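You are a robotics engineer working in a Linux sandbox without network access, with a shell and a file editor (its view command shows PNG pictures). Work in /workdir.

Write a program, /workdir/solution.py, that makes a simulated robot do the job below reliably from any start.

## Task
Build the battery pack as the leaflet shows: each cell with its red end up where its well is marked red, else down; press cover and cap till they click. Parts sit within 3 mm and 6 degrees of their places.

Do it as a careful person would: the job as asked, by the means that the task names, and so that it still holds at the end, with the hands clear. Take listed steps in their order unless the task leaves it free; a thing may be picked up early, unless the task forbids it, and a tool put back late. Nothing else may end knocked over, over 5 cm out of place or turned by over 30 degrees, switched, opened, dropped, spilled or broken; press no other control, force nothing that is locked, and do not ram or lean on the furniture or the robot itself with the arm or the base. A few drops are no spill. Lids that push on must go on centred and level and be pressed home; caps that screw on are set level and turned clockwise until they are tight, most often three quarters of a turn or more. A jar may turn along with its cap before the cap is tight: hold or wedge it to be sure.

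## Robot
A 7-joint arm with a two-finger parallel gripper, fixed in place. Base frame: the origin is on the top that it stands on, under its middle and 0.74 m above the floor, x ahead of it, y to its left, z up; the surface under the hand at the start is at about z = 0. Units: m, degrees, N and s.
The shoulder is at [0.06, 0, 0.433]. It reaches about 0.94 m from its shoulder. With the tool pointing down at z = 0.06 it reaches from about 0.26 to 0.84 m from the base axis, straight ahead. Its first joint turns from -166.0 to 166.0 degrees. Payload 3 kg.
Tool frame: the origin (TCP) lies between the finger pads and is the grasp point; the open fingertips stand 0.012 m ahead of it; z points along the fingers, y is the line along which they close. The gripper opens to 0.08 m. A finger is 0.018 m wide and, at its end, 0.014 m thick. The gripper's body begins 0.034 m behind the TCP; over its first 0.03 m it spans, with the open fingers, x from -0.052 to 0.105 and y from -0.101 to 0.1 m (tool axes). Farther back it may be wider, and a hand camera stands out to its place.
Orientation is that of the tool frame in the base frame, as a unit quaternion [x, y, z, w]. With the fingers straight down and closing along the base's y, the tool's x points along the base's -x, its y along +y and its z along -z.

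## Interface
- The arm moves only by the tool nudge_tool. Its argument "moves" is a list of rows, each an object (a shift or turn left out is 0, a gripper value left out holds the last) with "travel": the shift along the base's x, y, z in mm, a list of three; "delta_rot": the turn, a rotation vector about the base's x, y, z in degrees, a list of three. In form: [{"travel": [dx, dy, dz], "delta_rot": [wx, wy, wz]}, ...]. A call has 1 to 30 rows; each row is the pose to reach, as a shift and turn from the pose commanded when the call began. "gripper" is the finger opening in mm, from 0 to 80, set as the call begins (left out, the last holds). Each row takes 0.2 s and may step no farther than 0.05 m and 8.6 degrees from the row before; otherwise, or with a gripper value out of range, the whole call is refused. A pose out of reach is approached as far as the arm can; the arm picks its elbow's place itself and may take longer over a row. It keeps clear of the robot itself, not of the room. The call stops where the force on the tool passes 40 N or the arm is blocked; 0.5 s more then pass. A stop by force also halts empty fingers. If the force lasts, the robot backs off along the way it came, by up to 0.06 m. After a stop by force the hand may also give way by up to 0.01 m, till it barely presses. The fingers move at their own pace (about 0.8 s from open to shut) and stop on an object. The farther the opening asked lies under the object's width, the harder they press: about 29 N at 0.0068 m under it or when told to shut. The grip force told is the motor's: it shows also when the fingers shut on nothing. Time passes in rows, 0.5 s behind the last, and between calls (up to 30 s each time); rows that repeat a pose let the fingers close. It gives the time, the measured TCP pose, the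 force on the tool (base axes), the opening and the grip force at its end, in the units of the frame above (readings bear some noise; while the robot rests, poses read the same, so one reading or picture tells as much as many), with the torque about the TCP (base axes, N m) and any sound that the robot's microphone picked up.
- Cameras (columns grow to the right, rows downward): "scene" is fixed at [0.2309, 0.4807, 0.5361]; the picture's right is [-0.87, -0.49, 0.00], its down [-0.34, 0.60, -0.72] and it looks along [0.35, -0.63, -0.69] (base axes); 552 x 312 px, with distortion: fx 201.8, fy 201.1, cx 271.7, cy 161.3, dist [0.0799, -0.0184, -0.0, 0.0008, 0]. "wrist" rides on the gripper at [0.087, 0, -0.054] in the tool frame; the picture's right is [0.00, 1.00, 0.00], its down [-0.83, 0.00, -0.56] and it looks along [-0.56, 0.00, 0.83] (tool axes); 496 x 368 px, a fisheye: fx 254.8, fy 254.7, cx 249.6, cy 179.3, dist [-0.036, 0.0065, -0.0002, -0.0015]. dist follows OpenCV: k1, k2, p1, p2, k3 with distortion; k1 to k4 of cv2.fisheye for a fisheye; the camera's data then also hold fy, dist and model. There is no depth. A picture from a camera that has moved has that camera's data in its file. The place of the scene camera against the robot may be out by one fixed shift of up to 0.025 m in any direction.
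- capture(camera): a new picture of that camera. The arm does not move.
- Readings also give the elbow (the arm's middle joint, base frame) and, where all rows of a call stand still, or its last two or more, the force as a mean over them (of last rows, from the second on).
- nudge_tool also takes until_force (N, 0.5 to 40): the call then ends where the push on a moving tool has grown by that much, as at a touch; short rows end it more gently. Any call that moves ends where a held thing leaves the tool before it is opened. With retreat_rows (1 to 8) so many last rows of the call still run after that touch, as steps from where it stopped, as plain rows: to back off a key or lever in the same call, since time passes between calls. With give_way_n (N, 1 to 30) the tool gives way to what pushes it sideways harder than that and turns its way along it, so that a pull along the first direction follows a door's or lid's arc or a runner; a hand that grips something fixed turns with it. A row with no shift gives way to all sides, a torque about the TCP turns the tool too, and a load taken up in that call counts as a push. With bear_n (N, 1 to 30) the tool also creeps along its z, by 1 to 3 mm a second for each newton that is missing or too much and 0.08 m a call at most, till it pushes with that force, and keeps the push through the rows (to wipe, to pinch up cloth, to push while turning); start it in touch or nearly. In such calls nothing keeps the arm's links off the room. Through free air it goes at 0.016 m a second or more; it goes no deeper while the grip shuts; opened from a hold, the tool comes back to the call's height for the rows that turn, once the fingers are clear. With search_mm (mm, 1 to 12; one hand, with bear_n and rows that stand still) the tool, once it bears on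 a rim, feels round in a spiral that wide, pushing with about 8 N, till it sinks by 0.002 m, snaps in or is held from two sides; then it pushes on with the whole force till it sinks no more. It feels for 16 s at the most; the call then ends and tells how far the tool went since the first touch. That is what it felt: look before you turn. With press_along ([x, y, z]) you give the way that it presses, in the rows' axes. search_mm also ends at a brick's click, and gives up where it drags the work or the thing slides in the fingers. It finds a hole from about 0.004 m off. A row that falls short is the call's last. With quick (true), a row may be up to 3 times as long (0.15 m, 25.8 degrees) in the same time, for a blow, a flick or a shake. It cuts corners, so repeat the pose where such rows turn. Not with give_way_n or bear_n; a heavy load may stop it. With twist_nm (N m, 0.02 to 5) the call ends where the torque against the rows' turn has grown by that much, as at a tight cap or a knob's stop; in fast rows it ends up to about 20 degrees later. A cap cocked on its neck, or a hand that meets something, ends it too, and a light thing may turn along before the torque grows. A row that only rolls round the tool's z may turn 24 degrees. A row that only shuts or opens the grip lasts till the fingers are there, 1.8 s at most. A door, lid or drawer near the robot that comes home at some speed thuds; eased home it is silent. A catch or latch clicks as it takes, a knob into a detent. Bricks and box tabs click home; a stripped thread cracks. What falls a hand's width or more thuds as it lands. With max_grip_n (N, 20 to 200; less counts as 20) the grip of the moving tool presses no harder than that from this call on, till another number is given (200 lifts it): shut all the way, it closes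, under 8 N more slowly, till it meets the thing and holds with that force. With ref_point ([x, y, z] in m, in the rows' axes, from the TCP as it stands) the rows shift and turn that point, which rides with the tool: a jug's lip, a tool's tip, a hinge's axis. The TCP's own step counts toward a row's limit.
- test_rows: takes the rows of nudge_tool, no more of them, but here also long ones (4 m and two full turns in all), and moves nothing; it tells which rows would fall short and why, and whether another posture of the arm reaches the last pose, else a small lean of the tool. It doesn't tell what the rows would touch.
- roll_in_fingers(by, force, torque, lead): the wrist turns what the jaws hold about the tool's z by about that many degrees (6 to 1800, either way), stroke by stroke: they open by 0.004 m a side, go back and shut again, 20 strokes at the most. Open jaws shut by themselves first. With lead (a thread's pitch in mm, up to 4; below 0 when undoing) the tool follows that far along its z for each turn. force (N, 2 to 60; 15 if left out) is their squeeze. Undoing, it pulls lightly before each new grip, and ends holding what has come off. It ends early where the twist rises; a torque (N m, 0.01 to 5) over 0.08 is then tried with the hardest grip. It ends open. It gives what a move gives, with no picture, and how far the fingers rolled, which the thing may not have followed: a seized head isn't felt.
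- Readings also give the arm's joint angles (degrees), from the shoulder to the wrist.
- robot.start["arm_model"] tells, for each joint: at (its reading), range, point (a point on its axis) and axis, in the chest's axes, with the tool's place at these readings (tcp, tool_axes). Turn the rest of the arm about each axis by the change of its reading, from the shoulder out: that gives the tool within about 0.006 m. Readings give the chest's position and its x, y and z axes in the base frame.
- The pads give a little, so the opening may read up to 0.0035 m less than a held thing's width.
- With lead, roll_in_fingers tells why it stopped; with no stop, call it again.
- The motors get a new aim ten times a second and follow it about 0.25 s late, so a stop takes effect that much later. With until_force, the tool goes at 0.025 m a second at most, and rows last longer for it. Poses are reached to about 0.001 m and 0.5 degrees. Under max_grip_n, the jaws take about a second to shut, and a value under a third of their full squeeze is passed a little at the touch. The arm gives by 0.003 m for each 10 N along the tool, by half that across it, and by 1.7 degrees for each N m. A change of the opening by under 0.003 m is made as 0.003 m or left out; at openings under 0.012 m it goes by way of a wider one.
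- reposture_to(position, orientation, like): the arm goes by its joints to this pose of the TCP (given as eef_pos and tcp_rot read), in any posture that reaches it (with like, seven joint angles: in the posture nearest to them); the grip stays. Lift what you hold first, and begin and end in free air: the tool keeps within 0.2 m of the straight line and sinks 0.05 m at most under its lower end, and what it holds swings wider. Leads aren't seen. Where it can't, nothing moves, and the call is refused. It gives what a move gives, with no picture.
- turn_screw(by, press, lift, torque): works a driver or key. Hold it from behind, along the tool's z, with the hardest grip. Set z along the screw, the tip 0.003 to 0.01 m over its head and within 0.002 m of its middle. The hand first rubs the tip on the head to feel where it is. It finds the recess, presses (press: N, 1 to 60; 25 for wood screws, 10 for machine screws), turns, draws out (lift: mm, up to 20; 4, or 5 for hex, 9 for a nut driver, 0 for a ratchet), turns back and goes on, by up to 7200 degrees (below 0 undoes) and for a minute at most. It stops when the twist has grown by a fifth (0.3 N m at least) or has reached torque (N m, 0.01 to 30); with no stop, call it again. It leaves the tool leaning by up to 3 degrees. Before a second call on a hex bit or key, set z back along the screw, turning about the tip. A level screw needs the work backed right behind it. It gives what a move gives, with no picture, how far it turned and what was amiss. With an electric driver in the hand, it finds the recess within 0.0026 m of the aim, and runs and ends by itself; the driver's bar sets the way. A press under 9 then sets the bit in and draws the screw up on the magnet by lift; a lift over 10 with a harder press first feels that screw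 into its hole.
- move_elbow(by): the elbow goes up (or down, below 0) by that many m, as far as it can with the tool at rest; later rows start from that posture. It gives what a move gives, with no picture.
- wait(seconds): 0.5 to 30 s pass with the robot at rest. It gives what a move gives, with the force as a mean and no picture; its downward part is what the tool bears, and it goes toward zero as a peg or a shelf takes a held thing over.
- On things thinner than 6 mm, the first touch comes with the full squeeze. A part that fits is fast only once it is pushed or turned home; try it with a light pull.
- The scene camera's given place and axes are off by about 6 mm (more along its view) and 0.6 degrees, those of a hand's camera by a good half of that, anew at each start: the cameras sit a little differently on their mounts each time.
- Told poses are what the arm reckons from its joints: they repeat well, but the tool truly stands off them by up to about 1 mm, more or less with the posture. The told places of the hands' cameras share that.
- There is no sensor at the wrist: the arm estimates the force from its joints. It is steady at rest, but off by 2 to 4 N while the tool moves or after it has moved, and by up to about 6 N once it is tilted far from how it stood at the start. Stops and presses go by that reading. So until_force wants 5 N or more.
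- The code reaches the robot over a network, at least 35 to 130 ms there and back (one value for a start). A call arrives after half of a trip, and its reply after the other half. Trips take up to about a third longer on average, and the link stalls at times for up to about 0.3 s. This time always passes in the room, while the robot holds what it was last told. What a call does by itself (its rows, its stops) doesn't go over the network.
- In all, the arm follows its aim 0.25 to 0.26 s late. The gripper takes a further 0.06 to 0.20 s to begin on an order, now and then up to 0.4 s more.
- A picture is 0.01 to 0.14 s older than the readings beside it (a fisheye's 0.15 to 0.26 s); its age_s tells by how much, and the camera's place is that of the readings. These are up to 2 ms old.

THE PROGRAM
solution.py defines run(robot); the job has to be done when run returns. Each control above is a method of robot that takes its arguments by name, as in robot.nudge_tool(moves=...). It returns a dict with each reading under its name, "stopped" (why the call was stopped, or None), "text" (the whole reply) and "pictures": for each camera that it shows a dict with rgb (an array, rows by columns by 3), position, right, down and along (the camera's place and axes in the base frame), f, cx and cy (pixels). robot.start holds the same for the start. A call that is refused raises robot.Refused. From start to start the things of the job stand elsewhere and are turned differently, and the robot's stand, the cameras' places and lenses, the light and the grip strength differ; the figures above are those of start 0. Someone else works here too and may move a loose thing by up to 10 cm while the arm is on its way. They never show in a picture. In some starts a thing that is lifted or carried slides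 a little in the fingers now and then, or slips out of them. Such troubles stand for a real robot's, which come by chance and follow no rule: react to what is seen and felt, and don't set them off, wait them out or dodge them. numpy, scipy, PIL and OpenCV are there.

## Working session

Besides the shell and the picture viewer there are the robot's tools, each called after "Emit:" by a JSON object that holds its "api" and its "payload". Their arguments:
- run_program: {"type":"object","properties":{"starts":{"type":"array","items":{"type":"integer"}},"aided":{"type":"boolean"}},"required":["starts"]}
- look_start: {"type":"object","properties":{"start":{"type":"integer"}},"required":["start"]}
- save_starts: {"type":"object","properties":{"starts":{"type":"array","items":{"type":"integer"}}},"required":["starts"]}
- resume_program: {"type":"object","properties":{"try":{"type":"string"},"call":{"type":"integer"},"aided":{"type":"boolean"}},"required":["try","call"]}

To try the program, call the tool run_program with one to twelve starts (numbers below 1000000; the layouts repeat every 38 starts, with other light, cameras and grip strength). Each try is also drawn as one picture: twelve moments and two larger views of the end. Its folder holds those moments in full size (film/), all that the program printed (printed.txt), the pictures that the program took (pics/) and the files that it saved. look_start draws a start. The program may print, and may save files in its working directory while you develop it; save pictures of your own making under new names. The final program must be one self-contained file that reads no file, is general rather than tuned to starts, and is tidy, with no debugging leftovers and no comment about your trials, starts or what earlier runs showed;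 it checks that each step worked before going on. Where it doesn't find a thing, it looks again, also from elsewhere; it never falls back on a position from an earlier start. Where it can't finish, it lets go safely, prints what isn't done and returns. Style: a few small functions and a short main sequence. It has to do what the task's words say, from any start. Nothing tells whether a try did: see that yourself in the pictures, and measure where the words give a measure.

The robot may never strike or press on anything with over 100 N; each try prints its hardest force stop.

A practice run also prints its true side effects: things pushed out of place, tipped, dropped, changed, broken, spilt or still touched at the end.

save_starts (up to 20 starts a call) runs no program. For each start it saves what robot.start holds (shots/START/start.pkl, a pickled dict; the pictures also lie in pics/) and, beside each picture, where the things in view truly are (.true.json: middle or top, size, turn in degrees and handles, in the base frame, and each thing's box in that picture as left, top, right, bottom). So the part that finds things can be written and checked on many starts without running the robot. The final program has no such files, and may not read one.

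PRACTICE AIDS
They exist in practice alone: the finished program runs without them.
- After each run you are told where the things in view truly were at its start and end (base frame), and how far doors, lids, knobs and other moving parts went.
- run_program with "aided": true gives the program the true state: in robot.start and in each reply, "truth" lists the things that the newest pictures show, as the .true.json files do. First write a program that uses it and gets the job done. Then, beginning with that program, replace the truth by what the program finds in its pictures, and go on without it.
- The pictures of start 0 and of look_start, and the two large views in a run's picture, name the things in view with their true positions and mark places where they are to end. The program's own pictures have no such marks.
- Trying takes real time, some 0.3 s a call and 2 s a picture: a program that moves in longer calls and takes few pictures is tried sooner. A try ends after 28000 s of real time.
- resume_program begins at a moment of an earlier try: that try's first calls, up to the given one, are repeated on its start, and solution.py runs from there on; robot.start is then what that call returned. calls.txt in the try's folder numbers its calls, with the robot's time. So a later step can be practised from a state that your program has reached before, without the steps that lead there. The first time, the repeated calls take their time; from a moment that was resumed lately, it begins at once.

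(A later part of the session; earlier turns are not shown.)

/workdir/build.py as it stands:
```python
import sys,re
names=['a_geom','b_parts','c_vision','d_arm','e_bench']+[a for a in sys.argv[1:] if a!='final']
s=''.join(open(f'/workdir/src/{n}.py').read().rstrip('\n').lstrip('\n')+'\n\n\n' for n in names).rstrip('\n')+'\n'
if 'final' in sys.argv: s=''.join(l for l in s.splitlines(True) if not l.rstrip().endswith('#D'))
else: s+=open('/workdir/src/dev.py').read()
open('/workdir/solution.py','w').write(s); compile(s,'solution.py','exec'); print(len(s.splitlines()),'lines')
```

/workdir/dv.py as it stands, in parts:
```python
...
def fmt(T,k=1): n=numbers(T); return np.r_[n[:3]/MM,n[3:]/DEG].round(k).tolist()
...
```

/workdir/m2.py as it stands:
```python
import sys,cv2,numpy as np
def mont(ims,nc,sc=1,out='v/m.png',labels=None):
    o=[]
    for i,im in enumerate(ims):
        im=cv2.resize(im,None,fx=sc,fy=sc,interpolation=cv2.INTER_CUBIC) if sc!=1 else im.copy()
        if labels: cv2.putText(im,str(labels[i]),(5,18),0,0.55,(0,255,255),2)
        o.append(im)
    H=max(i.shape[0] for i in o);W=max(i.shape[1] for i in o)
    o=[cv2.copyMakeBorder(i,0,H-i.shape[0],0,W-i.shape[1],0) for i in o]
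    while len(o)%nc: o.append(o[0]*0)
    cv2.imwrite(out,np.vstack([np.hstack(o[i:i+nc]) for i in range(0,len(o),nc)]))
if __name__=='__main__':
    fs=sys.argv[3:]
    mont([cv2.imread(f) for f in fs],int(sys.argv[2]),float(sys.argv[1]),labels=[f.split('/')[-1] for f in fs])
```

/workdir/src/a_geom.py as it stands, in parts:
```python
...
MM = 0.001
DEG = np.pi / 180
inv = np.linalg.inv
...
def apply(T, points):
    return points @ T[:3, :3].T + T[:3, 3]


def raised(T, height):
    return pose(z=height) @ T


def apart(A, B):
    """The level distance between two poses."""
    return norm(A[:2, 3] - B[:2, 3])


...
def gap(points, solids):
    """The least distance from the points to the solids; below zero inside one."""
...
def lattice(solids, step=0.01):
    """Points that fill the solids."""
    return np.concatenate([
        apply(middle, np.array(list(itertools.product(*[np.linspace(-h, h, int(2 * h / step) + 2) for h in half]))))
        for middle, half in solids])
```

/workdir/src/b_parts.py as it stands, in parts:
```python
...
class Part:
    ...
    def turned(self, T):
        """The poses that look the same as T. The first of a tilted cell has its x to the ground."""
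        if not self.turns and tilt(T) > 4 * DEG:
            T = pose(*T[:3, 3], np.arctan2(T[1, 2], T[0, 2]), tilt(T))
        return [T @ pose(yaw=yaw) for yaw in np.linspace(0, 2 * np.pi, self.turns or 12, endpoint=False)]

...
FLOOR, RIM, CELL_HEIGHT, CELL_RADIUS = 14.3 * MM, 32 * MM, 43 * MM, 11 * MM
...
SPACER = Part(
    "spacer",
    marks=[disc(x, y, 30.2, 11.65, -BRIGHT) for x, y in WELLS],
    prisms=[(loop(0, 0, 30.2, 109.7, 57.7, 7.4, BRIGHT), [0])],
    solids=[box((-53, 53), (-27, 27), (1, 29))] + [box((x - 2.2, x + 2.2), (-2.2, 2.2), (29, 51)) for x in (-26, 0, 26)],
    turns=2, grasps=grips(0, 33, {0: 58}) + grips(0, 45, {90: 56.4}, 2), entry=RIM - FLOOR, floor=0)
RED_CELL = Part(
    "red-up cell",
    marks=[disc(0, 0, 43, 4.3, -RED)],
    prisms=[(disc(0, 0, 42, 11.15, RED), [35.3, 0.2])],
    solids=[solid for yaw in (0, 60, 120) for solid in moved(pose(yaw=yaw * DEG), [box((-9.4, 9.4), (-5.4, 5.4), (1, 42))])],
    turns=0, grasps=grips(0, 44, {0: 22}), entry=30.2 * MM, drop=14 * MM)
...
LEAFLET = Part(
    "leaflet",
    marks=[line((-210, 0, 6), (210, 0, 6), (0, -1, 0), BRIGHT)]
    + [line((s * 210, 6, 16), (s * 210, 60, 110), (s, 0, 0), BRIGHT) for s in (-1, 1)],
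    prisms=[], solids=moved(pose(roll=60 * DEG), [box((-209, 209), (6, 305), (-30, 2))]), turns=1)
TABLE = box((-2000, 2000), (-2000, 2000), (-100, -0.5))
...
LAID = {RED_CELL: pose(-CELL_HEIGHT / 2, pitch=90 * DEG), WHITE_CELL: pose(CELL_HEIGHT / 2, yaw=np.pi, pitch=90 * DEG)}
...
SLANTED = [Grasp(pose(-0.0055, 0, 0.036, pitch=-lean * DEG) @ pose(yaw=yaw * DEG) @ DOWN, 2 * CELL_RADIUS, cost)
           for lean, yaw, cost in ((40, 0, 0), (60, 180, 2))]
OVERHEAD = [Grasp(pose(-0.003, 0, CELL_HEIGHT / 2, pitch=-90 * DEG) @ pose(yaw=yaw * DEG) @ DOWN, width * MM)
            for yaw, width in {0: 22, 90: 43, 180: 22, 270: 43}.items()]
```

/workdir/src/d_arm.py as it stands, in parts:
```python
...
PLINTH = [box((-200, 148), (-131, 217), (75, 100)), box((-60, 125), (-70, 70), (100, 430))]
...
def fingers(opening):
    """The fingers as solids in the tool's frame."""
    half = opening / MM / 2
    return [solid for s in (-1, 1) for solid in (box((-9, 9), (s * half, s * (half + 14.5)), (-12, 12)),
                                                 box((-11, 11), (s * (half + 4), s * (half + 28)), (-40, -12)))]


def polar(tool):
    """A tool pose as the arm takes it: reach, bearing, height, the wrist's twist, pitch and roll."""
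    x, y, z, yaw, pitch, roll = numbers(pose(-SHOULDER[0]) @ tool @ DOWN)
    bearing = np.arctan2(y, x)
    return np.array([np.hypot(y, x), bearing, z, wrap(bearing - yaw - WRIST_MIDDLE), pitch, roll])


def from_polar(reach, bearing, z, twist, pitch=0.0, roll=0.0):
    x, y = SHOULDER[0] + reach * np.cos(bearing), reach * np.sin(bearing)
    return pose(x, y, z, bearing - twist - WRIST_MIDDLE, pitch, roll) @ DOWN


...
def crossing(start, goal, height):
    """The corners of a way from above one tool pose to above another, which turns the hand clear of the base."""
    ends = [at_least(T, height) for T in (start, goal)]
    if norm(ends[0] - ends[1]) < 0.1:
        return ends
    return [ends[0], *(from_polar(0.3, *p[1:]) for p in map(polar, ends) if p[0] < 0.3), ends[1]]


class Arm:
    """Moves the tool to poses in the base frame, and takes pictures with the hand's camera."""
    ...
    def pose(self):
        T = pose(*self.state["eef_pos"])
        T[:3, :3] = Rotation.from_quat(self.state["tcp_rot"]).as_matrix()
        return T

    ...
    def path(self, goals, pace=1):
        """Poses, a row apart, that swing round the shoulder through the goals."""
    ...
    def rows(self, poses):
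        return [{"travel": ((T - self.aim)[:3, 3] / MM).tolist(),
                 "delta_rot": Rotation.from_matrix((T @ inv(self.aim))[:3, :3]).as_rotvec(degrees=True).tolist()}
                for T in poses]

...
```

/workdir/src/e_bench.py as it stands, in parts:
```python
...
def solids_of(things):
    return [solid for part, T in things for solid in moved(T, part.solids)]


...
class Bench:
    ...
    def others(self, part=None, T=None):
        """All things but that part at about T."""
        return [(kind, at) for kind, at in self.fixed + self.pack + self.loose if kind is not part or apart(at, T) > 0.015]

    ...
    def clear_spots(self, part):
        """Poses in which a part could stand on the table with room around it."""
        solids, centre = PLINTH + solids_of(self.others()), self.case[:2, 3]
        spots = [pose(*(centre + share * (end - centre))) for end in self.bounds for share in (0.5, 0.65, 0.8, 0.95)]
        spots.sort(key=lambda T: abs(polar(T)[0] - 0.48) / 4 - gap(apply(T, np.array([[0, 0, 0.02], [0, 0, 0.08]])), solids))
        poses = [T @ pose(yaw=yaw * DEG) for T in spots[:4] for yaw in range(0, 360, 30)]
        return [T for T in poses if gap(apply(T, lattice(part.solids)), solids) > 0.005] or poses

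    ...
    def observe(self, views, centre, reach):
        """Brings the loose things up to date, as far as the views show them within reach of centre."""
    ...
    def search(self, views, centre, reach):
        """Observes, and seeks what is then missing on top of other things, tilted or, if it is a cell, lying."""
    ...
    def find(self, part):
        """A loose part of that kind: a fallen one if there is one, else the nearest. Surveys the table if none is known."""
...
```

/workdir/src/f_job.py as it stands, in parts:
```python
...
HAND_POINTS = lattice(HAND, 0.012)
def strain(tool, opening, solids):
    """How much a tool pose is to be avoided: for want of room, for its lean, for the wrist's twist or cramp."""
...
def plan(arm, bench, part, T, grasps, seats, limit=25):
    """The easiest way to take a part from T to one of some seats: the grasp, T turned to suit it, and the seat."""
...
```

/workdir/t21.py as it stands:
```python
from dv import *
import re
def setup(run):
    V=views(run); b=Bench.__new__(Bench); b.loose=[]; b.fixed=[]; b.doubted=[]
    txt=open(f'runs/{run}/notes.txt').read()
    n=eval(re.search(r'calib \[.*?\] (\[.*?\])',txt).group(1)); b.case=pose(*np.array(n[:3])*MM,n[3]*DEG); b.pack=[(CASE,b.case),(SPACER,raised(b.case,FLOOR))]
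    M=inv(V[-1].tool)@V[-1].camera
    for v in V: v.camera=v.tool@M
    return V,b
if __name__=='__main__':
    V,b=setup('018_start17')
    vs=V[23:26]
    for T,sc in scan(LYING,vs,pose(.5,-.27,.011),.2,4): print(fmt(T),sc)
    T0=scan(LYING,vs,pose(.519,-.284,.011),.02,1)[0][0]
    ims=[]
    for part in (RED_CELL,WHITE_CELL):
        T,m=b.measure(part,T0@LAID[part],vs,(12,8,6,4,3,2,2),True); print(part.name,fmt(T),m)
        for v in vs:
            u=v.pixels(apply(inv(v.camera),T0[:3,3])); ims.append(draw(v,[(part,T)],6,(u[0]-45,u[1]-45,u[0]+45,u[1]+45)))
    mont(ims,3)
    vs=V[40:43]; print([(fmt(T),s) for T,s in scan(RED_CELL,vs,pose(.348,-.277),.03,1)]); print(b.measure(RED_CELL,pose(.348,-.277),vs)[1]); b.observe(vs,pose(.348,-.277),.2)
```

View /workdir/v/m6.png

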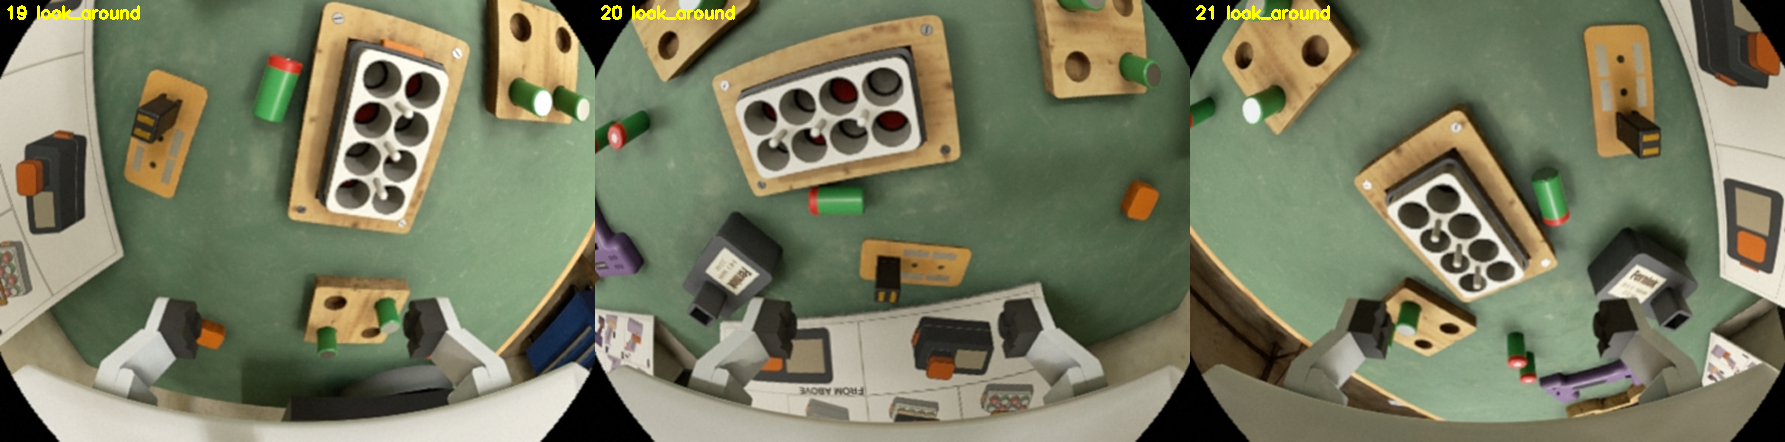

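View /workdir/v/m8.png

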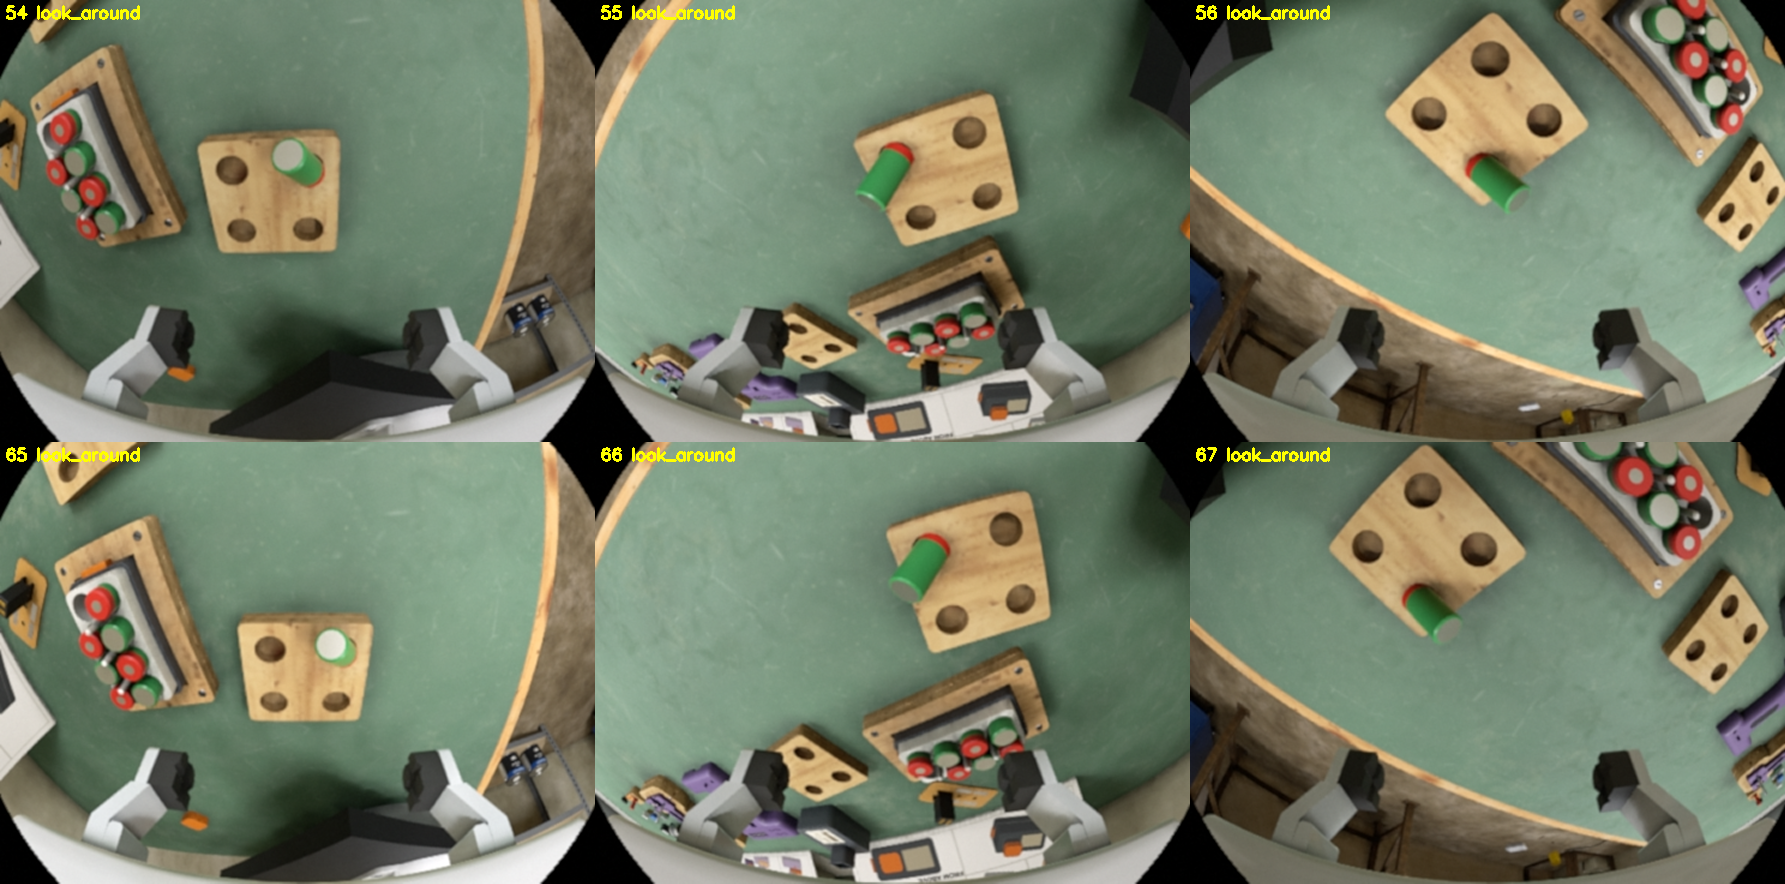

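```bash
cd /workdir && cat > t22.py <<'EOF'
from t21 import *
import dv
exec(open('/workdir/src/f_job.py').read())
def full(run, surveys=(1,5)):
    V,b=setup(run); txt=open(f'runs/{run}/notes.txt').read()
    m=re.search(r'find leaflet (\[.*?\])',txt)
    if m:
        n=eval(m.group(1)); b.fixed=[(LEAFLET,pose(n[0]*MM,n[1]*MM,0,n[3]*DEG))]
    far=[v for v in V if v.tag=='survey'][:4]
    dv.QUIET=True; b.observe(far,b.case,.5); dv.QUIET=False; b.bounds=[T[:2,3] for _,T in b.loose]
    return V,b
class FakeArm:
    def __init__(s,v): s.mount=inv(v.tool)@v.camera; s.tried=[]
    def unwind(s): pass
    def reaches(s,*a): return True
if __name__=='__main__':
    V,b=full('023_start6')
    b.loose=[(k,T) for k,T in b.loose if k is not SPACER and not (k is RED_CELL and apart(T,pose(.425,.29))<.01)]
    b.search(V[18:21],pose(.425,.2477),.2)
    for k,T in b.loose: print(k.name,fmt(T))
    T=b.find(RED_CELL); part=RED_CELL
    solids=[TABLE]+PLINTH+solids_of(b.others(part,T))
    for g in SLANTED+OVERHEAD:
        out=[]
        for s in part.turned(T):
            tool=s@g.tool
            out.append((round(strain(tool,g.width+.016,solids),1),round(gap(apply(tool,HAND_POINTS),solids)/MM),round(gap(apply(tool,lattice(fingers(g.width+.016),.004)),solids)/MM),round(polar(tool)[3]/DEG)))
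        print(g.width,[out[i] for i in (0,1,11)])
EOF
python t22.py
```

```text
  seen cell stand [254.6, 160.8, 0.0, 2.6, 0.0, -0.0] 0.80
  seen link board [427.5, 362.1, 0.0, -18.1, 0.0, 0.0] 0.91
  seen white-up cell [523.4, 90.6, 5.0, 0.0, 0.0, 0.0] 0.78
  seen white-up cell [283.0, 135.2, 5.0, 0.0, 0.0, 0.0] 0.74
  seen red-up cell [455.9, 276.8, 11.2, 172.0, 89.5, -177.4] 0.78
  seen white-up cell [226.1, 186.3, 5.0, 0.0, 0.0, 0.0] 0.68
cell stand [556.6, 71.9, -0.0, 15.5, 0.0, 0.0]
cover [615.9, 325.4, 0.0, 30.7, 0.0, 0.0]
red-up cell [650.4, 152.0, -0.0, 0.0, 0.0, 0.0]
red-up cell [703.9, 142.1, -0.0, 0.0, 0.0, 0.0]
red-up cell [215.7, 43.2, -0.0, 0.0, 0.0, -0.0]
white-up cell [537.7, 39.1, 5.0, -0.0, 0.0, -0.0]
cap [176.0, 328.2, -0.0, 161.6, 0.0, 0.0]
cell stand [254.6, 160.8, 0.0, 2.6, 0.0, -0.0]
link board [427.5, 362.1, 0.0, -18.1, 0.0, 0.0]
white-up cell [523.4, 90.6, 5.0, 0.0, 0.0, 0.0]
white-up cell [283.0, 135.2, 5.0, 0.0, 0.0, 0.0]
red-up cell [455.9, 276.8, 11.2, 172.0, 89.5, -177.4]
white-up cell [226.1, 186.3, 5.0, 0.0, 0.0, 0.0]
0.022 [(np.float64(96.7), -17, -8, 88), (np.float64(249.7), -44, -13, 56), (np.float64(250.0), -44, -13, 119)]
0.022 [(np.float64(80.6), -6, -8, -92), (np.float64(196.1), -20, -14, -109), (np.float64(195.9), -20, -14, -76)]
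0.022 [(np.float64(74.0), 0, -8, 89), (np.float64(176.5), -14, -13, 89), (np.float64(168.3), -7, -13, 89)]
0.043000000000000003 [(np.float64(5.3), -2, 2, -1), (np.float64(28.9), -14, -1, -1), (np.float64(26.4), -12, -1, -1)]
0.022 [(np.float64(74.0), 0, -8, -91), (np.float64(176.8), -14, -13, -91), (np.float64(168.3), -7, -13, -91)]
0.043000000000000003 [(np.float64(51.1), 9, 2, 179), (np.float64(78.4), -13, -1, 179), (np.float64(72.2), -9, -1, 179)]
```

```bash
cd /workdir && sed -n 55,100p runs/023_start6/calls.txt | cut -c1-200; cat > t23.py <<'EOF'
from t22 import *
V,b=full('023_start6')
b.loose=[(k,T) for k,T in b.loose if k is not SPACER and not (k is RED_CELL and apart(T,pose(.425,.29))<.01)]
dv.QUIET=True
b.search(V[18:21],pose(.425,.2477),.2)
dv.QUIET=False
T=b.find(RED_CELL); part=RED_CELL
arm=FakeArm(V[-1])
spots=b.clear_spots(part); print([fmt(s)[:2] for s in spots[::12]])
solids = PLINTH + solids_of(b.others(part, T))
spots = sorted((raised(spot, CELL_RADIUS) @ LAID[part] for spot in spots), key=lambda spot: strain(spot @ SLANTED[0].tool, 0.04, solids))
for s in spots[:8]: print(fmt(s), strain(s @ SLANTED[0].tool, 0.04, solids), [round(strain(raised(s,part.drop)@g.tool,g.width+.004,solids+[TABLE]),1) for g in OVERHEAD])
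print(plan(arm,b,part,T,OVERHEAD,spots[:8]))
EOF
python t23.py
```

```text
55 87.9 s capture
56 89.7 s nudge_tool
57 90.9 s nudge_tool
58 91.0 s capture
59 91.2 s test_rows
60 93.2 s nudge_tool
61 94.0 s nudge_tool
62 94.2 s test_rows
63 98.6 s nudge_tool
64 98.8 s capture
65 98.9 s test_rows
66 103.4 s nudge_tool
67 103.5 s capture
68 103.7 s test_rows
69 108.1 s nudge_tool
70 108.2 s capture
71 123.9 s test_rows
72 124.0 s test_rows
73 124.2 s test_rows
74 124.3 s test_rows
75 124.4 s test_rows
76 124.6 s test_rows
77 124.7 s test_rows
78 124.8 s test_rows
79 125.0 s test_rows
80 125.1 s test_rows
81 125.3 s test_rows
82 125.4 s test_rows
83 125.6 s test_rows
84 125.7 s test_rows
85 125.9 s test_rows
86 126.0 s test_rows
87 127.0 s nudge_tool
88 127.2 s test_rows
89 131.8 s nudge_tool
90 135.0 s nudge_tool
91 135.2 s capture
92 135.3 s test_rows
93 139.7 s nudge_tool
94 139.9 s capture
95 140.0 s test_rows
96 144.5 s nudge_tool
97 144.6 s capture
98 148.9 s test_rows
99 149.0 s test_rows
100 149.2 s test_rows
[[275.3, 283.3], [317.9, 264.1], [426.6, 285.7], [438.7, 305.2]]
[328.7, 245.5, 11.0, 120.0, 90.0, 0.0] 3.3982761400590538 [np.float64(0.1), np.float64(0.5), np.float64(3.8), np.float64(0.2)]
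[264.6, 264.7, 11.0, 60.0, 90.0, 0.0] 3.5252892039952495 [np.float64(0.1), np.float64(0.2), np.float64(1.8), np.float64(0.7)]
[317.9, 242.6, 11.0, 90.0, 90.0, 0.0] 4.245225619884271 [np.float64(0.0), np.float64(0.3), np.float64(53.1), np.float64(0.3)]
[275.3, 261.8, 11.0, 90.0, 90.0, 0.0] 4.269383891882725 [np.float64(0.0), np.float64(0.3), np.float64(28.1), np.float64(0.3)]
[445.2, 275.0, 11.0, 150.0, 90.0, 0.0] 4.465774402604365 [np.float64(0.2), np.float64(7.3), np.float64(0.8), np.float64(0.1)]
[307.2, 245.5, 11.0, 60.0, 90.0, 0.0] 4.805007858552324 [np.float64(0.1), np.float64(0.2), np.float64(3.3), np.float64(0.5)]
[253.8, 283.3, 11.0, 0.0, 90.0, 0.0] 4.9521455112871715 [np.float64(0.3), np.float64(0.0), np.float64(0.3), np.float64(28.1)]
[336.5, 253.4, 11.0, 150.0, 90.0, 0.0] 5.511914147192237 [np.float64(0.2), np.float64(3.3), np.float64(0.5), np.float64(0.1)]
  plan red-up cell [455.9, 276.8, 11.2, 169.4, 89.5, 180.0] grasp [-3.0, 0.0, 21.5, 90.0, 0.0, -90.0] cost 5.35 0.03 unreached 0 0 twists [-1.  8.]
(Grasp(tool=array([[-4.93038066e-32, -2.22044605e-16,  1.00000000e+00,
        -3.00000000e-03],
       [-1.00000000e+00,  2.22044605e-16,  0.00000000e+00,
         0.00000000e+00],
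       [-2.22044605e-16, -1.00000000e+00, -2.22044605e-16,
         2.15000000e-02],
       [ 0.00000000e+00,  0.00000000e+00,  0.00000000e+00,
         1.00000000e+00]]), width=0.043000000000000003, cost=0), array([[-8.05166479e-03,  1.84101906e-01,  9.82874183e-01,
         4.55910789e-01],
       [ 1.50810463e-03,  9.82907161e-01, -1.84095729e-01,
         2.76839726e-01],
       [-9.99966448e-01,  1.38777878e-17, -8.19168392e-03,
         1.11685793e-02],
       [ 0.00000000e+00,  0.00000000e+00,  0.00000000e+00,
         1.00000000e+00]]), array([[ 2.22044605e-16,  0.00000000e+00,  1.00000000e+00,
         2.53843958e-01],
       [ 0.00000000e+00,  1.00000000e+00,  0.00000000e+00,
         2.83340998e-01],
       [-1.00000000e+00,  0.00000000e+00,  2.22044605e-16,
         1.10000000e-02],
       [ 0.00000000e+00,  0.00000000e+00,  0.00000000e+00,
         1.00000000e+00]]))/workdir/t23.py:12: UserWarning: Gimbal lock detected. Setting third angle to zero since it is not possible to uniquely determine all angles.
  for s in spots[:8]: print(fmt(s), strain(s @ SLANTED[0].tool, 0.04, solids), [round(strain(raised(s,part.drop)@g.tool,g.width+.004,solids+[TABLE]),1) for g in OVERHEAD])
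```

```bash
cd /workdir && cat > src/x_t.py <<'EOF'
def run(robot):
    arm = Arm(robot)
    for z in (0.03, 0.02, 0.017, 0.015, 0.014, 0.013, 0.012, 0.01):
        goal = from_polar(0.49, 0.58, z, 0)
        poses = arm.path(crossing(arm.aim, goal, 0.15) + [goal], 4)
        print(z, str(robot.test_rows(moves=arm.rows(poses)))[:400])
    for z in (0.03, 0.02, 0.017, 0.015, 0.014, 0.013, 0.012, 0.01):
        goal = from_polar(0.49, 0.58, z, 0, 45 * DEG)
        poses = arm.path(crossing(arm.aim, goal, 0.15) + [goal], 4)
        print(z, str(robot.test_rows(moves=arm.rows(poses)))[:400])
EOF
python build.py x_t
```

```text
860 lines
```

Emit:
{"api": "resume_program", "payload": {"try": "023_start6", "call": 70, "aided": true}}

```text
start 6: the program ran to its end; ended at 111 s after 16 calls; force stops 0; side effects: none; picture: runs/024_start6/film.png
truly, at the start (base frame, m): cell spacer middle [0.294, 0.301, 0.026], turned 33.0 degrees; battery cell middle [0.216, 0.044, 0.022], turned -179.0 degrees; battery cell middle [0.226, 0.187, 0.027], turned -177.0 degrees; battery cell middle [0.425, 0.29, 0.022], turned -149.0 degrees; battery cell middle [0.283, 0.135, 0.027], turned -177.0 degrees; battery cell middle [0.538, 0.039, 0.027], turned -165.0 degrees; battery cell middle [0.65, 0.152, 0.022], turned 62.0 degrees; battery cell middle [0.523, 0.091, 0.027], turned -165.0 degrees; battery cell middle [0.704, 0.142, 0.022], turned -172.0 degrees; link board middle [0.428, 0.362, 0.023], turned -18.0 degrees; battery cover middle [0.616, 0.325, 0.036], turned 31.0 degrees; terminal cap middle [0.177, 0.328, 0.008], turned -19.0 degrees; cell stand middle [0.556, 0.072, 0.009], turned 15.0 degrees; battery case middle [0.463, 0.2, 0.021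], turned 0.0 degrees
truly, at the end (base frame, m): cell spacer middle [0.46, 0.2, 0.04], turned 0.0 degrees; battery cell middle [0.216, 0.044, 0.022], turned -179.0 degrees; battery cell middle [0.226, 0.187, 0.027], turned -177.0 degrees; battery cell middle [0.477, 0.273, 0.011], turned -100.0 degrees; battery cell middle [0.283, 0.135, 0.027], turned -177.0 degrees; battery cell middle [0.538, 0.039, 0.027], turned -165.0 degrees; battery cell middle [0.65, 0.152, 0.022], turned 62.0 degrees; battery cell middle [0.523, 0.091, 0.027], turned -165.0 degrees; battery cell middle [0.704, 0.142, 0.022], turned -172.0 degrees; link board middle [0.428, 0.362, 0.023], turned -18.0 degrees; battery cover middle [0.616, 0.325, 0.036], turned 31.0 degrees; terminal cap middle [0.177, 0.328, 0.008], turned -19.0 degrees; battery case middle [0.463, 0.2, 0.021], turned 0.0 degrees; cell stand middle [0.255, 0.161, 0.009], turned 3.0 degrees; cell stand middle [0.556, 0.072, 0.009], turned 15.0 degrees; battery pack leaflet middle [0.499, 0.523, 0.133], turned 2.0 degrees
'foot_top_z': [0.0, 0.043]}, {'name': 'battery cell', 'cen
0.017 {'stopped': None, 'text': 'every row is in reach', 'every row is in reach': '', 'truth': [{'name': 'cell spacer', 'centre': [0.46, 0.2, 0.04], 'size': [0.11, 0.058, 0.051], 'yaw': 0.0, 'tilt': 0, 'foot_top_z': [0.014, 0.065]}, {'name': 'battery cell', 'centre': [0.216, 0.044, 0.022], 'size': [0.022, 0.022, 0.043], 'yaw': -179.0, 'tilt': 0, 'foot_top_z': [0.0, 0.043]}, {'name': 'battery cell', 'cen
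0.015 {'stopped': None, 'text': 'every row is in reach', 'every row is in reach': '', 'truth': [{'name': 'cell spacer', 'centre': [0.46, 0.2, 0.04], 'size': [0.11, 0.058, 0.051], 'yaw': 0.0, 'tilt': 0, 'foot_top_z': [0.014, 0.065]}, {'name': 'battery cell', 'centre': [0.216, 0.044, 0.022], 'size': [0.022, 0.022, 0.043], 'yaw': -179.0, 'tilt': 0, 'foot_top_z': [0.0, 0.043]}, {'name': 'battery cell', 'cen
0.014 {'stopped': None, 'text': 'every row is in reach', 'every row is in reach': '', 'truth': [{'name': 'cell spacer', 'centre': [0.46, 0.2, 0.04], 'size': [0.11, 0.058, 0.051], 'yaw': 0.0, 'tilt': 0, 'foot_top_z': [0.014, 0.065]}, {'name': 'battery cell', 'centre': [0.216, 0.044, 0.022], 'size': [0.022, 0.022, 0.043], 'yaw': -179.0, 'tilt': 0, 'foot_top_z': [0.0, 0.043]}, {'name': 'battery cell', 'cen
0.013 {'stopped': None, 'text': 'every row is in reach', 'every row is in reach': '', 'truth': [{'name': 'cell spacer', 'centre': [0.46, 0.2, 0.04], 'size': [0.11, 0.058, 0.051], 'yaw': 0.0, 'tilt': 0, 'foot_top_z': [0.014, 0.065]}, {'name': 'battery cell', 'centre': [0.216, 0.044, 0.022], 'size': [0.022, 0.022, 0.043], 'yaw': -179.0, 'tilt': 0, 'foot_top_z': [0.0, 0.043]}, {'name': 'battery cell', 'cen
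0.012 {'stopped': None, 'text': 'every row is in reach', 'every row is in reach': '', 'truth': [{'name': 'cell spacer', 'centre': [0.46, 0.2, 0.04], 'size': [0.11, 0.058, 0.051], 'yaw': 0.0, 'tilt': 0, 'foot_top_z': [0.014, 0.065]}, {'name': 'battery cell', 'centre': [0.216, 0.044, 0.022], 'size': [0.022, 0.022, 0.043], 'yaw': -179.0, 'tilt': 0, 'foot_top_z': [0.0, 0.043]}, {'name': 'battery cell', 'cen
0.01 {'stopped': None, 'text': 'every row is in reach', 'every row is in reach': '', 'truth': [{'name': 'cell spacer', 'centre': [0.46, 0.2, 0.04], 'size': [0.11, 0.058, 0.051], 'yaw': 0.0, 'tilt': 0, 'foot_top_z': [0.014, 0.065]}, {'name': 'battery cell', 'centre': [0.216, 0.044, 0.022], 'size': [0.022, 0.022, 0.043], 'yaw': -179.0, 'tilt': 0, 'foot_top_z': [0.0, 0.043]}, {'name': 'battery cell', 'cen
```

```bash
cd /workdir && cut -c1-230 runs/024_start6/printed.txt
```

```text
0.03 {'stopped': None, 'text': 'every row is in reach', 'every row is in reach': '', 'truth': [{'name': 'cell spacer', 'centre': [0.46, 0.2, 0.04], 'size': [0.11, 0.058, 0.051], 'yaw': 0.0, 'tilt': 0, 'foot_top_z': [0.014, 0.065]}
0.02 {'stopped': None, 'text': 'every row is in reach', 'every row is in reach': '', 'truth': [{'name': 'cell spacer', 'centre': [0.46, 0.2, 0.04], 'size': [0.11, 0.058, 0.051], 'yaw': 0.0, 'tilt': 0, 'foot_top_z': [0.014, 0.065]}
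0.017 {'stopped': None, 'text': 'every row is in reach', 'every row is in reach': '', 'truth': [{'name': 'cell spacer', 'centre': [0.46, 0.2, 0.04], 'size': [0.11, 0.058, 0.051], 'yaw': 0.0, 'tilt': 0, 'foot_top_z': [0.014, 0.065]
0.015 {'stopped': None, 'text': 'every row is in reach', 'every row is in reach': '', 'truth': [{'name': 'cell spacer', 'centre': [0.46, 0.2, 0.04], 'size': [0.11, 0.058, 0.051], 'yaw': 0.0, 'tilt': 0, 'foot_top_z': [0.014, 0.065]
0.014 {'stopped': None, 'text': 'every row is in reach', 'every row is in reach': '', 'truth': [{'name': 'cell spacer', 'centre': [0.46, 0.2, 0.04], 'size': [0.11, 0.058, 0.051], 'yaw': 0.0, 'tilt': 0, 'foot_top_z': [0.014, 0.065]
0.013 {'stopped': None, 'text': 'every row is in reach', 'every row is in reach': '', 'truth': [{'name': 'cell spacer', 'centre': [0.46, 0.2, 0.04], 'size': [0.11, 0.058, 0.051], 'yaw': 0.0, 'tilt': 0, 'foot_top_z': [0.014, 0.065]
0.012 {'stopped': None, 'text': 'every row is in reach', 'every row is in reach': '', 'truth': [{'name': 'cell spacer', 'centre': [0.46, 0.2, 0.04], 'size': [0.11, 0.058, 0.051], 'yaw': 0.0, 'tilt': 0, 'foot_top_z': [0.014, 0.065]
0.01 {'stopped': None, 'text': 'every row is in reach', 'every row is in reach': '', 'truth': [{'name': 'cell spacer', 'centre': [0.46, 0.2, 0.04], 'size': [0.11, 0.058, 0.051], 'yaw': 0.0, 'tilt': 0, 'foot_top_z': [0.014, 0.065]}
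0.03 {'stopped': None, 'text': 'every row is in reach', 'every row is in reach': '', 'truth': [{'name': 'cell spacer', 'centre': [0.46, 0.2, 0.04], 'size': [0.11, 0.058, 0.051], 'yaw': 0.0, 'tilt': 0, 'foot_top_z': [0.014, 0.065]}
0.02 {'stopped': None, 'text': 'every row is in reach', 'every row is in reach': '', 'truth': [{'name': 'cell spacer', 'centre': [0.46, 0.2, 0.04], 'size': [0.11, 0.058, 0.051], 'yaw': 0.0, 'tilt': 0, 'foot_top_z': [0.014, 0.065]}
0.017 {'stopped': None, 'text': 'every row is in reach', 'every row is in reach': '', 'truth': [{'name': 'cell spacer', 'centre': [0.46, 0.2, 0.04], 'size': [0.11, 0.058, 0.051], 'yaw': 0.0, 'tilt': 0, 'foot_top_z': [0.014, 0.065]
0.015 {'stopped': None, 'text': 'every row is in reach', 'every row is in reach': '', 'truth': [{'name': 'cell spacer', 'centre': [0.46, 0.2, 0.04], 'size': [0.11, 0.058, 0.051], 'yaw': 0.0, 'tilt': 0, 'foot_top_z': [0.014, 0.065]
0.014 {'stopped': None, 'text': 'every row is in reach', 'every row is in reach': '', 'truth': [{'name': 'cell spacer', 'centre': [0.46, 0.2, 0.04], 'size': [0.11, 0.058, 0.051], 'yaw': 0.0, 'tilt': 0, 'foot_top_z': [0.014, 0.065]
0.013 {'stopped': None, 'text': 'every row is in reach', 'every row is in reach': '', 'truth': [{'name': 'cell spacer', 'centre': [0.46, 0.2, 0.04], 'size': [0.11, 0.058, 0.051], 'yaw': 0.0, 'tilt': 0, 'foot_top_z': [0.014, 0.065]
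0.012 {'stopped': None, 'text': 'every row is in reach', 'every row is in reach': '', 'truth': [{'name': 'cell spacer', 'centre': [0.46, 0.2, 0.04], 'size': [0.11, 0.058, 0.051], 'yaw': 0.0, 'tilt': 0, 'foot_top_z': [0.014, 0.065]
0.01 {'stopped': None, 'text': 'every row is in reach', 'every row is in reach': '', 'truth': [{'name': 'cell spacer', 'centre': [0.46, 0.2, 0.04], 'size': [0.11, 0.058, 0.051], 'yaw': 0.0, 'tilt': 0, 'foot_top_z': [0.014, 0.065]}
```

```bash
cd /workdir && cat > src/x_t.py <<'EOF'
def run(robot):
    arm = Arm(robot)
    T = pose(0.4559, 0.2768, 0.0112, 172 * DEG, 89.5 * DEG, -177.4 * DEG)
    spot = raised(pose(0.2753, 0.2833), CELL_RADIUS) @ LAID[RED_CELL]
    for at in (RED_CELL.turned(T)[0], spot):
      for g in OVERHEAD:
        goal = at @ g.tool
        poses = arm.path(crossing(arm.aim, goal, 0.15) + [goal], 4)
        print(np.round(polar(goal), 2), len(poses), robot.test_rows(moves=arm.rows(poses))['text'][:300])
EOF
python build.py x_t
```

```text
859 lines
```

Emit:
{"api": "resume_program", "payload": {"try": "023_start6", "call": 70}}

```text
start 6: the program ran to its end; ended at 110 s after 8 calls; force stops 0; side effects: none; picture: runs/025_start6/film.png
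truly, at the start (base frame, m): cell spacer middle [0.294, 0.301, 0.026], turned 33.0 degrees; battery cell middle [0.216, 0.044, 0.022], turned -179.0 degrees; battery cell middle [0.226, 0.187, 0.027], turned -177.0 degrees; battery cell middle [0.425, 0.29, 0.022], turned -149.0 degrees; battery cell middle [0.283, 0.135, 0.027], turned -177.0 degrees; battery cell middle [0.538, 0.039, 0.027], turned -165.0 degrees; battery cell middle [0.65, 0.152, 0.022], turned 62.0 degrees; battery cell middle [0.523, 0.091, 0.027], turned -165.0 degrees; battery cell middle [0.704, 0.142, 0.022], turned -172.0 degrees; link board middle [0.428, 0.362, 0.023], turned -18.0 degrees; battery cover middle [0.616, 0.325, 0.036], turned 31.0 degrees; terminal cap middle [0.177, 0.328, 0.008], turned -19.0 degrees; cell stand middle [0.556, 0.072, 0.009], turned 15.0 degrees; battery case middle [0.463, 0.2, 0.021], turned 0.0 degrees
truly, at the end (base frame, m): cell spacer middle [0.46, 0.2, 0.04], turned 0.0 degrees; battery cell middle [0.216, 0.044, 0.022], turned -179.0 degrees; battery cell middle [0.226, 0.187, 0.027], turned -177.0 degrees; battery cell middle [0.477, 0.273, 0.011], turned -100.0 degrees; battery cell middle [0.283, 0.135, 0.027], turned -177.0 degrees; battery cell middle [0.538, 0.039, 0.027], turned -165.0 degrees; battery cell middle [0.65, 0.152, 0.022], turned 62.0 degrees; battery cell middle [0.523, 0.091, 0.027], turned -165.0 degrees; battery cell middle [0.704, 0.142, 0.022], turned -172.0 degrees; link board middle [0.428, 0.362, 0.023], turned -18.0 degrees; battery cover middle [0.616, 0.325, 0.036], turned 31.0 degrees; terminal cap middle [0.177, 0.328, 0.008], turned -19.0 degrees; battery case middle [0.463, 0.2, 0.021], turned 0.0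 degrees; cell stand middle [0.255, 0.161, 0.009], turned 3.0 degrees; cell stand middle [0.556, 0.072, 0.009], turned 15.0 degrees; battery pack leaflet middle [0.499, 0.523, 0.133], turned 2.0 degrees
[0.5  0.58 0.01 1.55 0.01 0.  ] 3 every row is in reach
[ 0.5   0.58  0.01 -0.02  0.    0.01] 6 every row is in reach
[ 0.5   0.58  0.01 -1.59 -0.01  0.  ] 9 would fall short: row 8, 9 (row 8: joint 7 at its end (1 is at the shoulder); short by 0.002 m and 56.0 degrees; another posture of the arm reaches the last pose)
[ 0.5   0.58  0.01  3.12  0.   -0.01] 5 every row is in reach
[0.36 0.92 0.01 1.71 0.   0.  ] 3 every row is in reach
[0.36 0.92 0.01 0.14 0.   0.  ] 6 every row is in reach
[ 0.36  0.92  0.01 -1.44  0.    0.  ] 9 would fall short: row 7, 8, 9 (row 7: joint 7 at its end (1 is at the shoulder); short by 0.006 m and 86.0 degrees; another posture of the arm reaches the last pose)
[ 0.36  0.92  0.01 -3.01  0.    0.  ] 12 would fall short: row 7, 8, 9, 10 (row 7: joint 7 at its end (1 is at the shoulder); short by 0.004 m and 82.0 degrees; another posture of the arm reaches the last pose)
```

```bash
cd /workdir && grep -v -E "  seen|track|in hand|lowered|seated|peck" runs/023_start32/notes.txt | cut -c1-260 | tail -75
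```

```text
[38]   gripped [0.4, -0.2, -0.0, -0.1, 0.1, -0.1] 0.89
[38] SETBACK the white-up cell slipped from the fingers [460.0, 213.3, 129.0, -119.9, -0.1, -179.9]
[41] == white-up cell [-39.0, -13.0, 0.0]
[41]   plan white-up cell [637.8, 310.9, 44.7, 58.2, -9.3, 0.0] grasp [0.0, 0.0, 44.0, 0.0, 0.0, 0.0] cost 0.52 0.11 unreached 0 0 twists [15. 33.]
[42] SETBACK the white-up cell is no longer where it was [633.8, 304.8, 168.3, -121.6, 9.1, -179.9]
[45] == white-up cell [-39.0, -13.0, 0.0]
[45]   plan white-up cell [460.1, 212.7, 5.0, 90.0, 0.0, 0.0] grasp [0.0, 0.0, 44.0, 0.0, 0.0, 0.0] cost 0.06 0.11 unreached 0 0 twists [-17.  33.]
[47]   near [459.5, 212.6, 5.0, 90.0, 0.0, 0.0] 0.74
[47]    mv t=272 {'gripper': 0.0} err [ 0.2 -0.2  0.2]   F [-1.5, 0.4, -1.3] w 21.30 34.20
[48]   gripped [0.6, -0.0, -0.2, 0.2, -0.1, 0.1] 0.77
[50] == white-up cell [-13.0, 13.0, 0.0]
[50]   plan white-up cell [451.7, 159.3, 5.0, 60.0, 0.0, 0.0] grasp [0.0, 0.0, 44.0, 0.0, 0.0, 0.0] cost 0.02 0.32 unreached 0 0 twists [7. 3.]
[52]   near [451.8, 159.5, 5.0, 60.0, 0.0, 0.0] 0.83
[52]    mv t=296 {'gripper': 0.0} err [ 0.1  0.1 -0.1]   F [-0.5, 0.9, -1.6] w 21.30 34.10
[53]   gripped [0.4, -0.1, 0.1, 0.1, -0.1, 0.1] 0.62
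[55] == white-up cell [13.0, -13.0, 0.0]
[55]   plan white-up cell [82.1, 268.9, 5.0, 90.0, 0.0, 0.0] grasp [0.0, 0.0, 44.0, 0.0, 15.0, 0.0] cost 2.83 0.87 unreached 0 0 twists [40. -3.]
[57]   near [80.4, 270.1, 5.0, 90.0, 0.0, 0.0] 0.76
[57]    mv t=319 {'gripper': 0.0} err [-0.2 -0.5 -0.2]   F [-1.5, 0.8, -2.2] w 21.30 34.00
[58]   gripped [0.7, -0.0, 0.4, 0.0, -0.2, 0.2] 0.61
[60] == white-up cell [39.0, 13.0, 0.0]
[60]   plan white-up cell [145.6, 229.8, 5.0, 60.0, 0.0, 0.0] grasp [0.0, 0.0, 44.0, 0.0, 30.0, 0.0] cost 9.03 1.59 unreached 6 0 twists [55. 27.]
[62]   near [145.6, 229.8, 5.0, 60.0, 0.0, 0.0] 0.00
[62] SETBACK the white-up cell is not where it was seen [145.4, 229.3, 71.0, -120.0, -30.1, -180.0]
[65] == white-up cell [39.0, 13.0, 0.0]
[65]   plan white-up cell [146.1, 230.2, 5.0, 30.0, 0.0, 0.0] grasp [0.0, 0.0, 44.0, 0.0, 30.0, 0.0] cost 8.45 1.59 unreached 4 0 twists [84. 27.]
[66]    mv t=370 {'until_force': 10} err [ 0.5 -0.4 40.5]  {'out of reach, approached as far as the arm can': "row 1 (row 1: the arm would meet the robot's body; short by 0.012 m and 0.0 degrees)"} F [-2.5, 0.8, -1.6] w 40.10 0.10
[66] SETBACK the arm fell short [146.3, 229.8, 111.5, -149.8, -30.0, 179.9]
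[69] == white-up cell [39.0, 13.0, 0.0]
[69]    mv t=395 {} err [-20.7 -54.2 -78.1]  {'out of reach, approached as far as the arm can': 'row 1 (row 1: joint 1 at its end (1 is at the shoulder); short by 0.031 m and 0.0 degrees)'} F [-1.7, 1.3, -2.5] w 80.00 0.10
[69]   unwinding [164.2, 11.7, -86.7, 161.3, 34.1, 21.4, 41.1]
[69]   unwound [68.5, -6.5, 0.8, 151.9, 0.3, 34.6, -45.3]
[69]   plan white-up cell [146.0, 230.3, 5.0, 30.0, 0.0, 0.0] grasp [0.0, 0.0, 44.0, 0.0, 45.0, 0.0] cost 7.20 2.86 unreached 4 0 twists [85. 27.]
[70]    mv t=407 {'until_force': 10} err [-0.2  0.1 40.1]  {'out of reach, approached as far as the arm can': "row 1 (row 1: the arm would meet the robot's body; short by 0.011 m and 0.0 degrees)"} F [-2.0, -1.5, -1.7] w 40.10 0.10
[70] SETBACK the arm fell short [145.4, 230.3, 111.1, -149.9, -45.4, 179.8]
[73] == white-up cell [39.0, 13.0, 0.0]
[73]   plan white-up cell [145.9, 230.3, 5.0, 30.0, 0.0, 0.0] grasp [0.0, 0.0, 44.0, 0.0, 45.0, 0.0] cost 8.70 2.86 unreached 4 0 twists [85. 27.]
[74]    mv t=438 {'until_force': 10} err [ 0.4 -0.1 39.8]  {'out of reach, approached as far as the arm can': "row 1 (row 1: the arm would meet the robot's body; short by 0.011 m and 0.0 degrees)"} F [-2.5, -1.0, -1.7] w 40.10 0.10
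[74] SETBACK the arm fell short [146.3, 230.0, 110.8, -150.0, -44.5, -179.9]
[77] == white-up cell [39.0, 13.0, 0.0]
[77]    mv t=464 {} err [-20.  -53.  -78.2]  {'out of reach, approached as far as the arm can': 'row 1 (row 1: joint 1 at its end (1 is at the shoulder); short by 0.03 m and 0.0 degrees)'} F [-1.9, 0.0, -2.5] w 80.00 0.10
[77]   unwinding [163.2, 12.1, -85.5, 160.9, 35.4, 21.8, 39.9]
[77]   unwound [69.8, -6.4, -0.5, 151.8, 0.1, 34.7, -45.2]
[77]   plan white-up cell [145.9, 230.3, 5.0, 30.0, 0.0, 0.0] grasp [0.0, 0.0, 44.0, 0.0, 30.0, 0.0] cost 10.03 1.59 unreached 4 0 twists [85. 27.]
[78]    mv t=475 {'until_force': 10} err [-0.6  0.2 41.3]  {'out of reach, approached as far as the arm can': "row 1 (row 1: the arm would meet the robot's body; short by 0.012 m and 0.0 degrees)"} F [-1.9, 0.1, -2.4] w 40.10 0.00
[78] SETBACK the arm fell short [145.2, 230.4, 112.3, -150.1, -29.7, 180.0]
[81] == white-up cell [39.0, 13.0, 0.0]
[81]   plan white-up cell [146.0, 230.2, 5.0, 60.0, 0.0, 0.0] grasp [0.0, 0.0, 44.0, 0.0, 30.0, 0.0] cost 10.36 1.59 unreached 4 0 twists [55. 27.]
[83]   near [146.0, 230.2, 5.0, 60.0, 0.0, 0.0] 0.00
[83] SETBACK the white-up cell is not where it was seen [145.9, 229.9, 71.2, -120.0, -30.1, -179.8]
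[86] == white-up cell [39.0, 13.0, 0.0]
[86]   plan white-up cell [146.0, 230.4, 5.0, 90.0, 0.0, 0.0] grasp [0.0, 0.0, 44.0, 0.0, 15.0, 0.0] cost 11.02 0.84 unreached 4 0 twists [25. 27.]
[88]   near [145.4, 230.1, 5.0, 90.0, 0.0, 0.0] 0.83
[88]    mv t=542 {'gripper': 0.0} err [ 0.5 -0.5 -0.2]   F [-1.0, -0.3, -2.8] w 21.30 33.60
[89]   gripped [0.5, -0.3, 0.3, -0.1, 0.3, 0.3] 0.43
[89] SETBACK the white-up cell slipped from the fingers [145.4, 229.6, 128.6, -89.9, -15.1, -179.7]
[92] == white-up cell [39.0, 13.0, 0.0]
[100]   unwinding [82.5, -9.2, -46.1, 151.8, -11.3, 35.1, -36.8]
[100]   unwound [38.2, -6.5, -0.3, 151.9, 0.2, 34.6, -45.3]
[100]   plan white-up cell [642.7, 175.8, 29.7, 71.7, -18.2, -11.0] grasp [0.0, 0.0, 44.0, 0.0, 0.0, 0.0] cost 1.10 0.09 unreached 0 0 twists [-10.  27.]
[101] SETBACK the white-up cell is no longer where it was [630.4, 165.2, 150.9, -108.4, 18.3, -168.9]
[104] == white-up cell [39.0, 13.0, 0.0]
[112] SETBACK no white-up cell was found [509.7, 350.2, 269.7, -52.2, -20.2, 179.9]
[115] == white-up cell [39.0, 13.0, 0.0]
[119]   plan white-up cell [712.3, 349.5, 26.6, 68.9, 2.5, 4.3] grasp [0.0, 0.0, 44.0, 0.0, 0.0, 0.0] cost 0.26 0.09 unreached 0 0 twists [ 4. 27.]
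[120] SETBACK the white-up cell is no longer where it was [716.0, 349.8, 150.0, -111.2, -2.7, 175.8]
[123] == white-up cell [39.0, 13.0, 0.0]
[131] SETBACK no white-up cell was found [509.1, 350.1, 269.7, -52.1, -20.1, -179.8]
[134] == white-up cell [39.0, 13.0, 0.0]
[138]   unwinding [110.4, -22.2, -76.1, 150.1, -34.5, 40.8, -20.1]
[138]   unwound [38.0, -6.6, 0.0, 152.0, -0.5, 34.4, -44.5]
[138] SETBACK the hand can't get at the white-up cell [391.2, 258.1, 280.1, -97.1, -0.1, -179.7]
[141] == white-up cell [39.0, 13.0, 0.0]
[141] SETBACK the hand can't get at the white-up cell [391.5, 258.0, 159.6, 153.0, 0.2, 179.8]
[141] cpu 486.31
```

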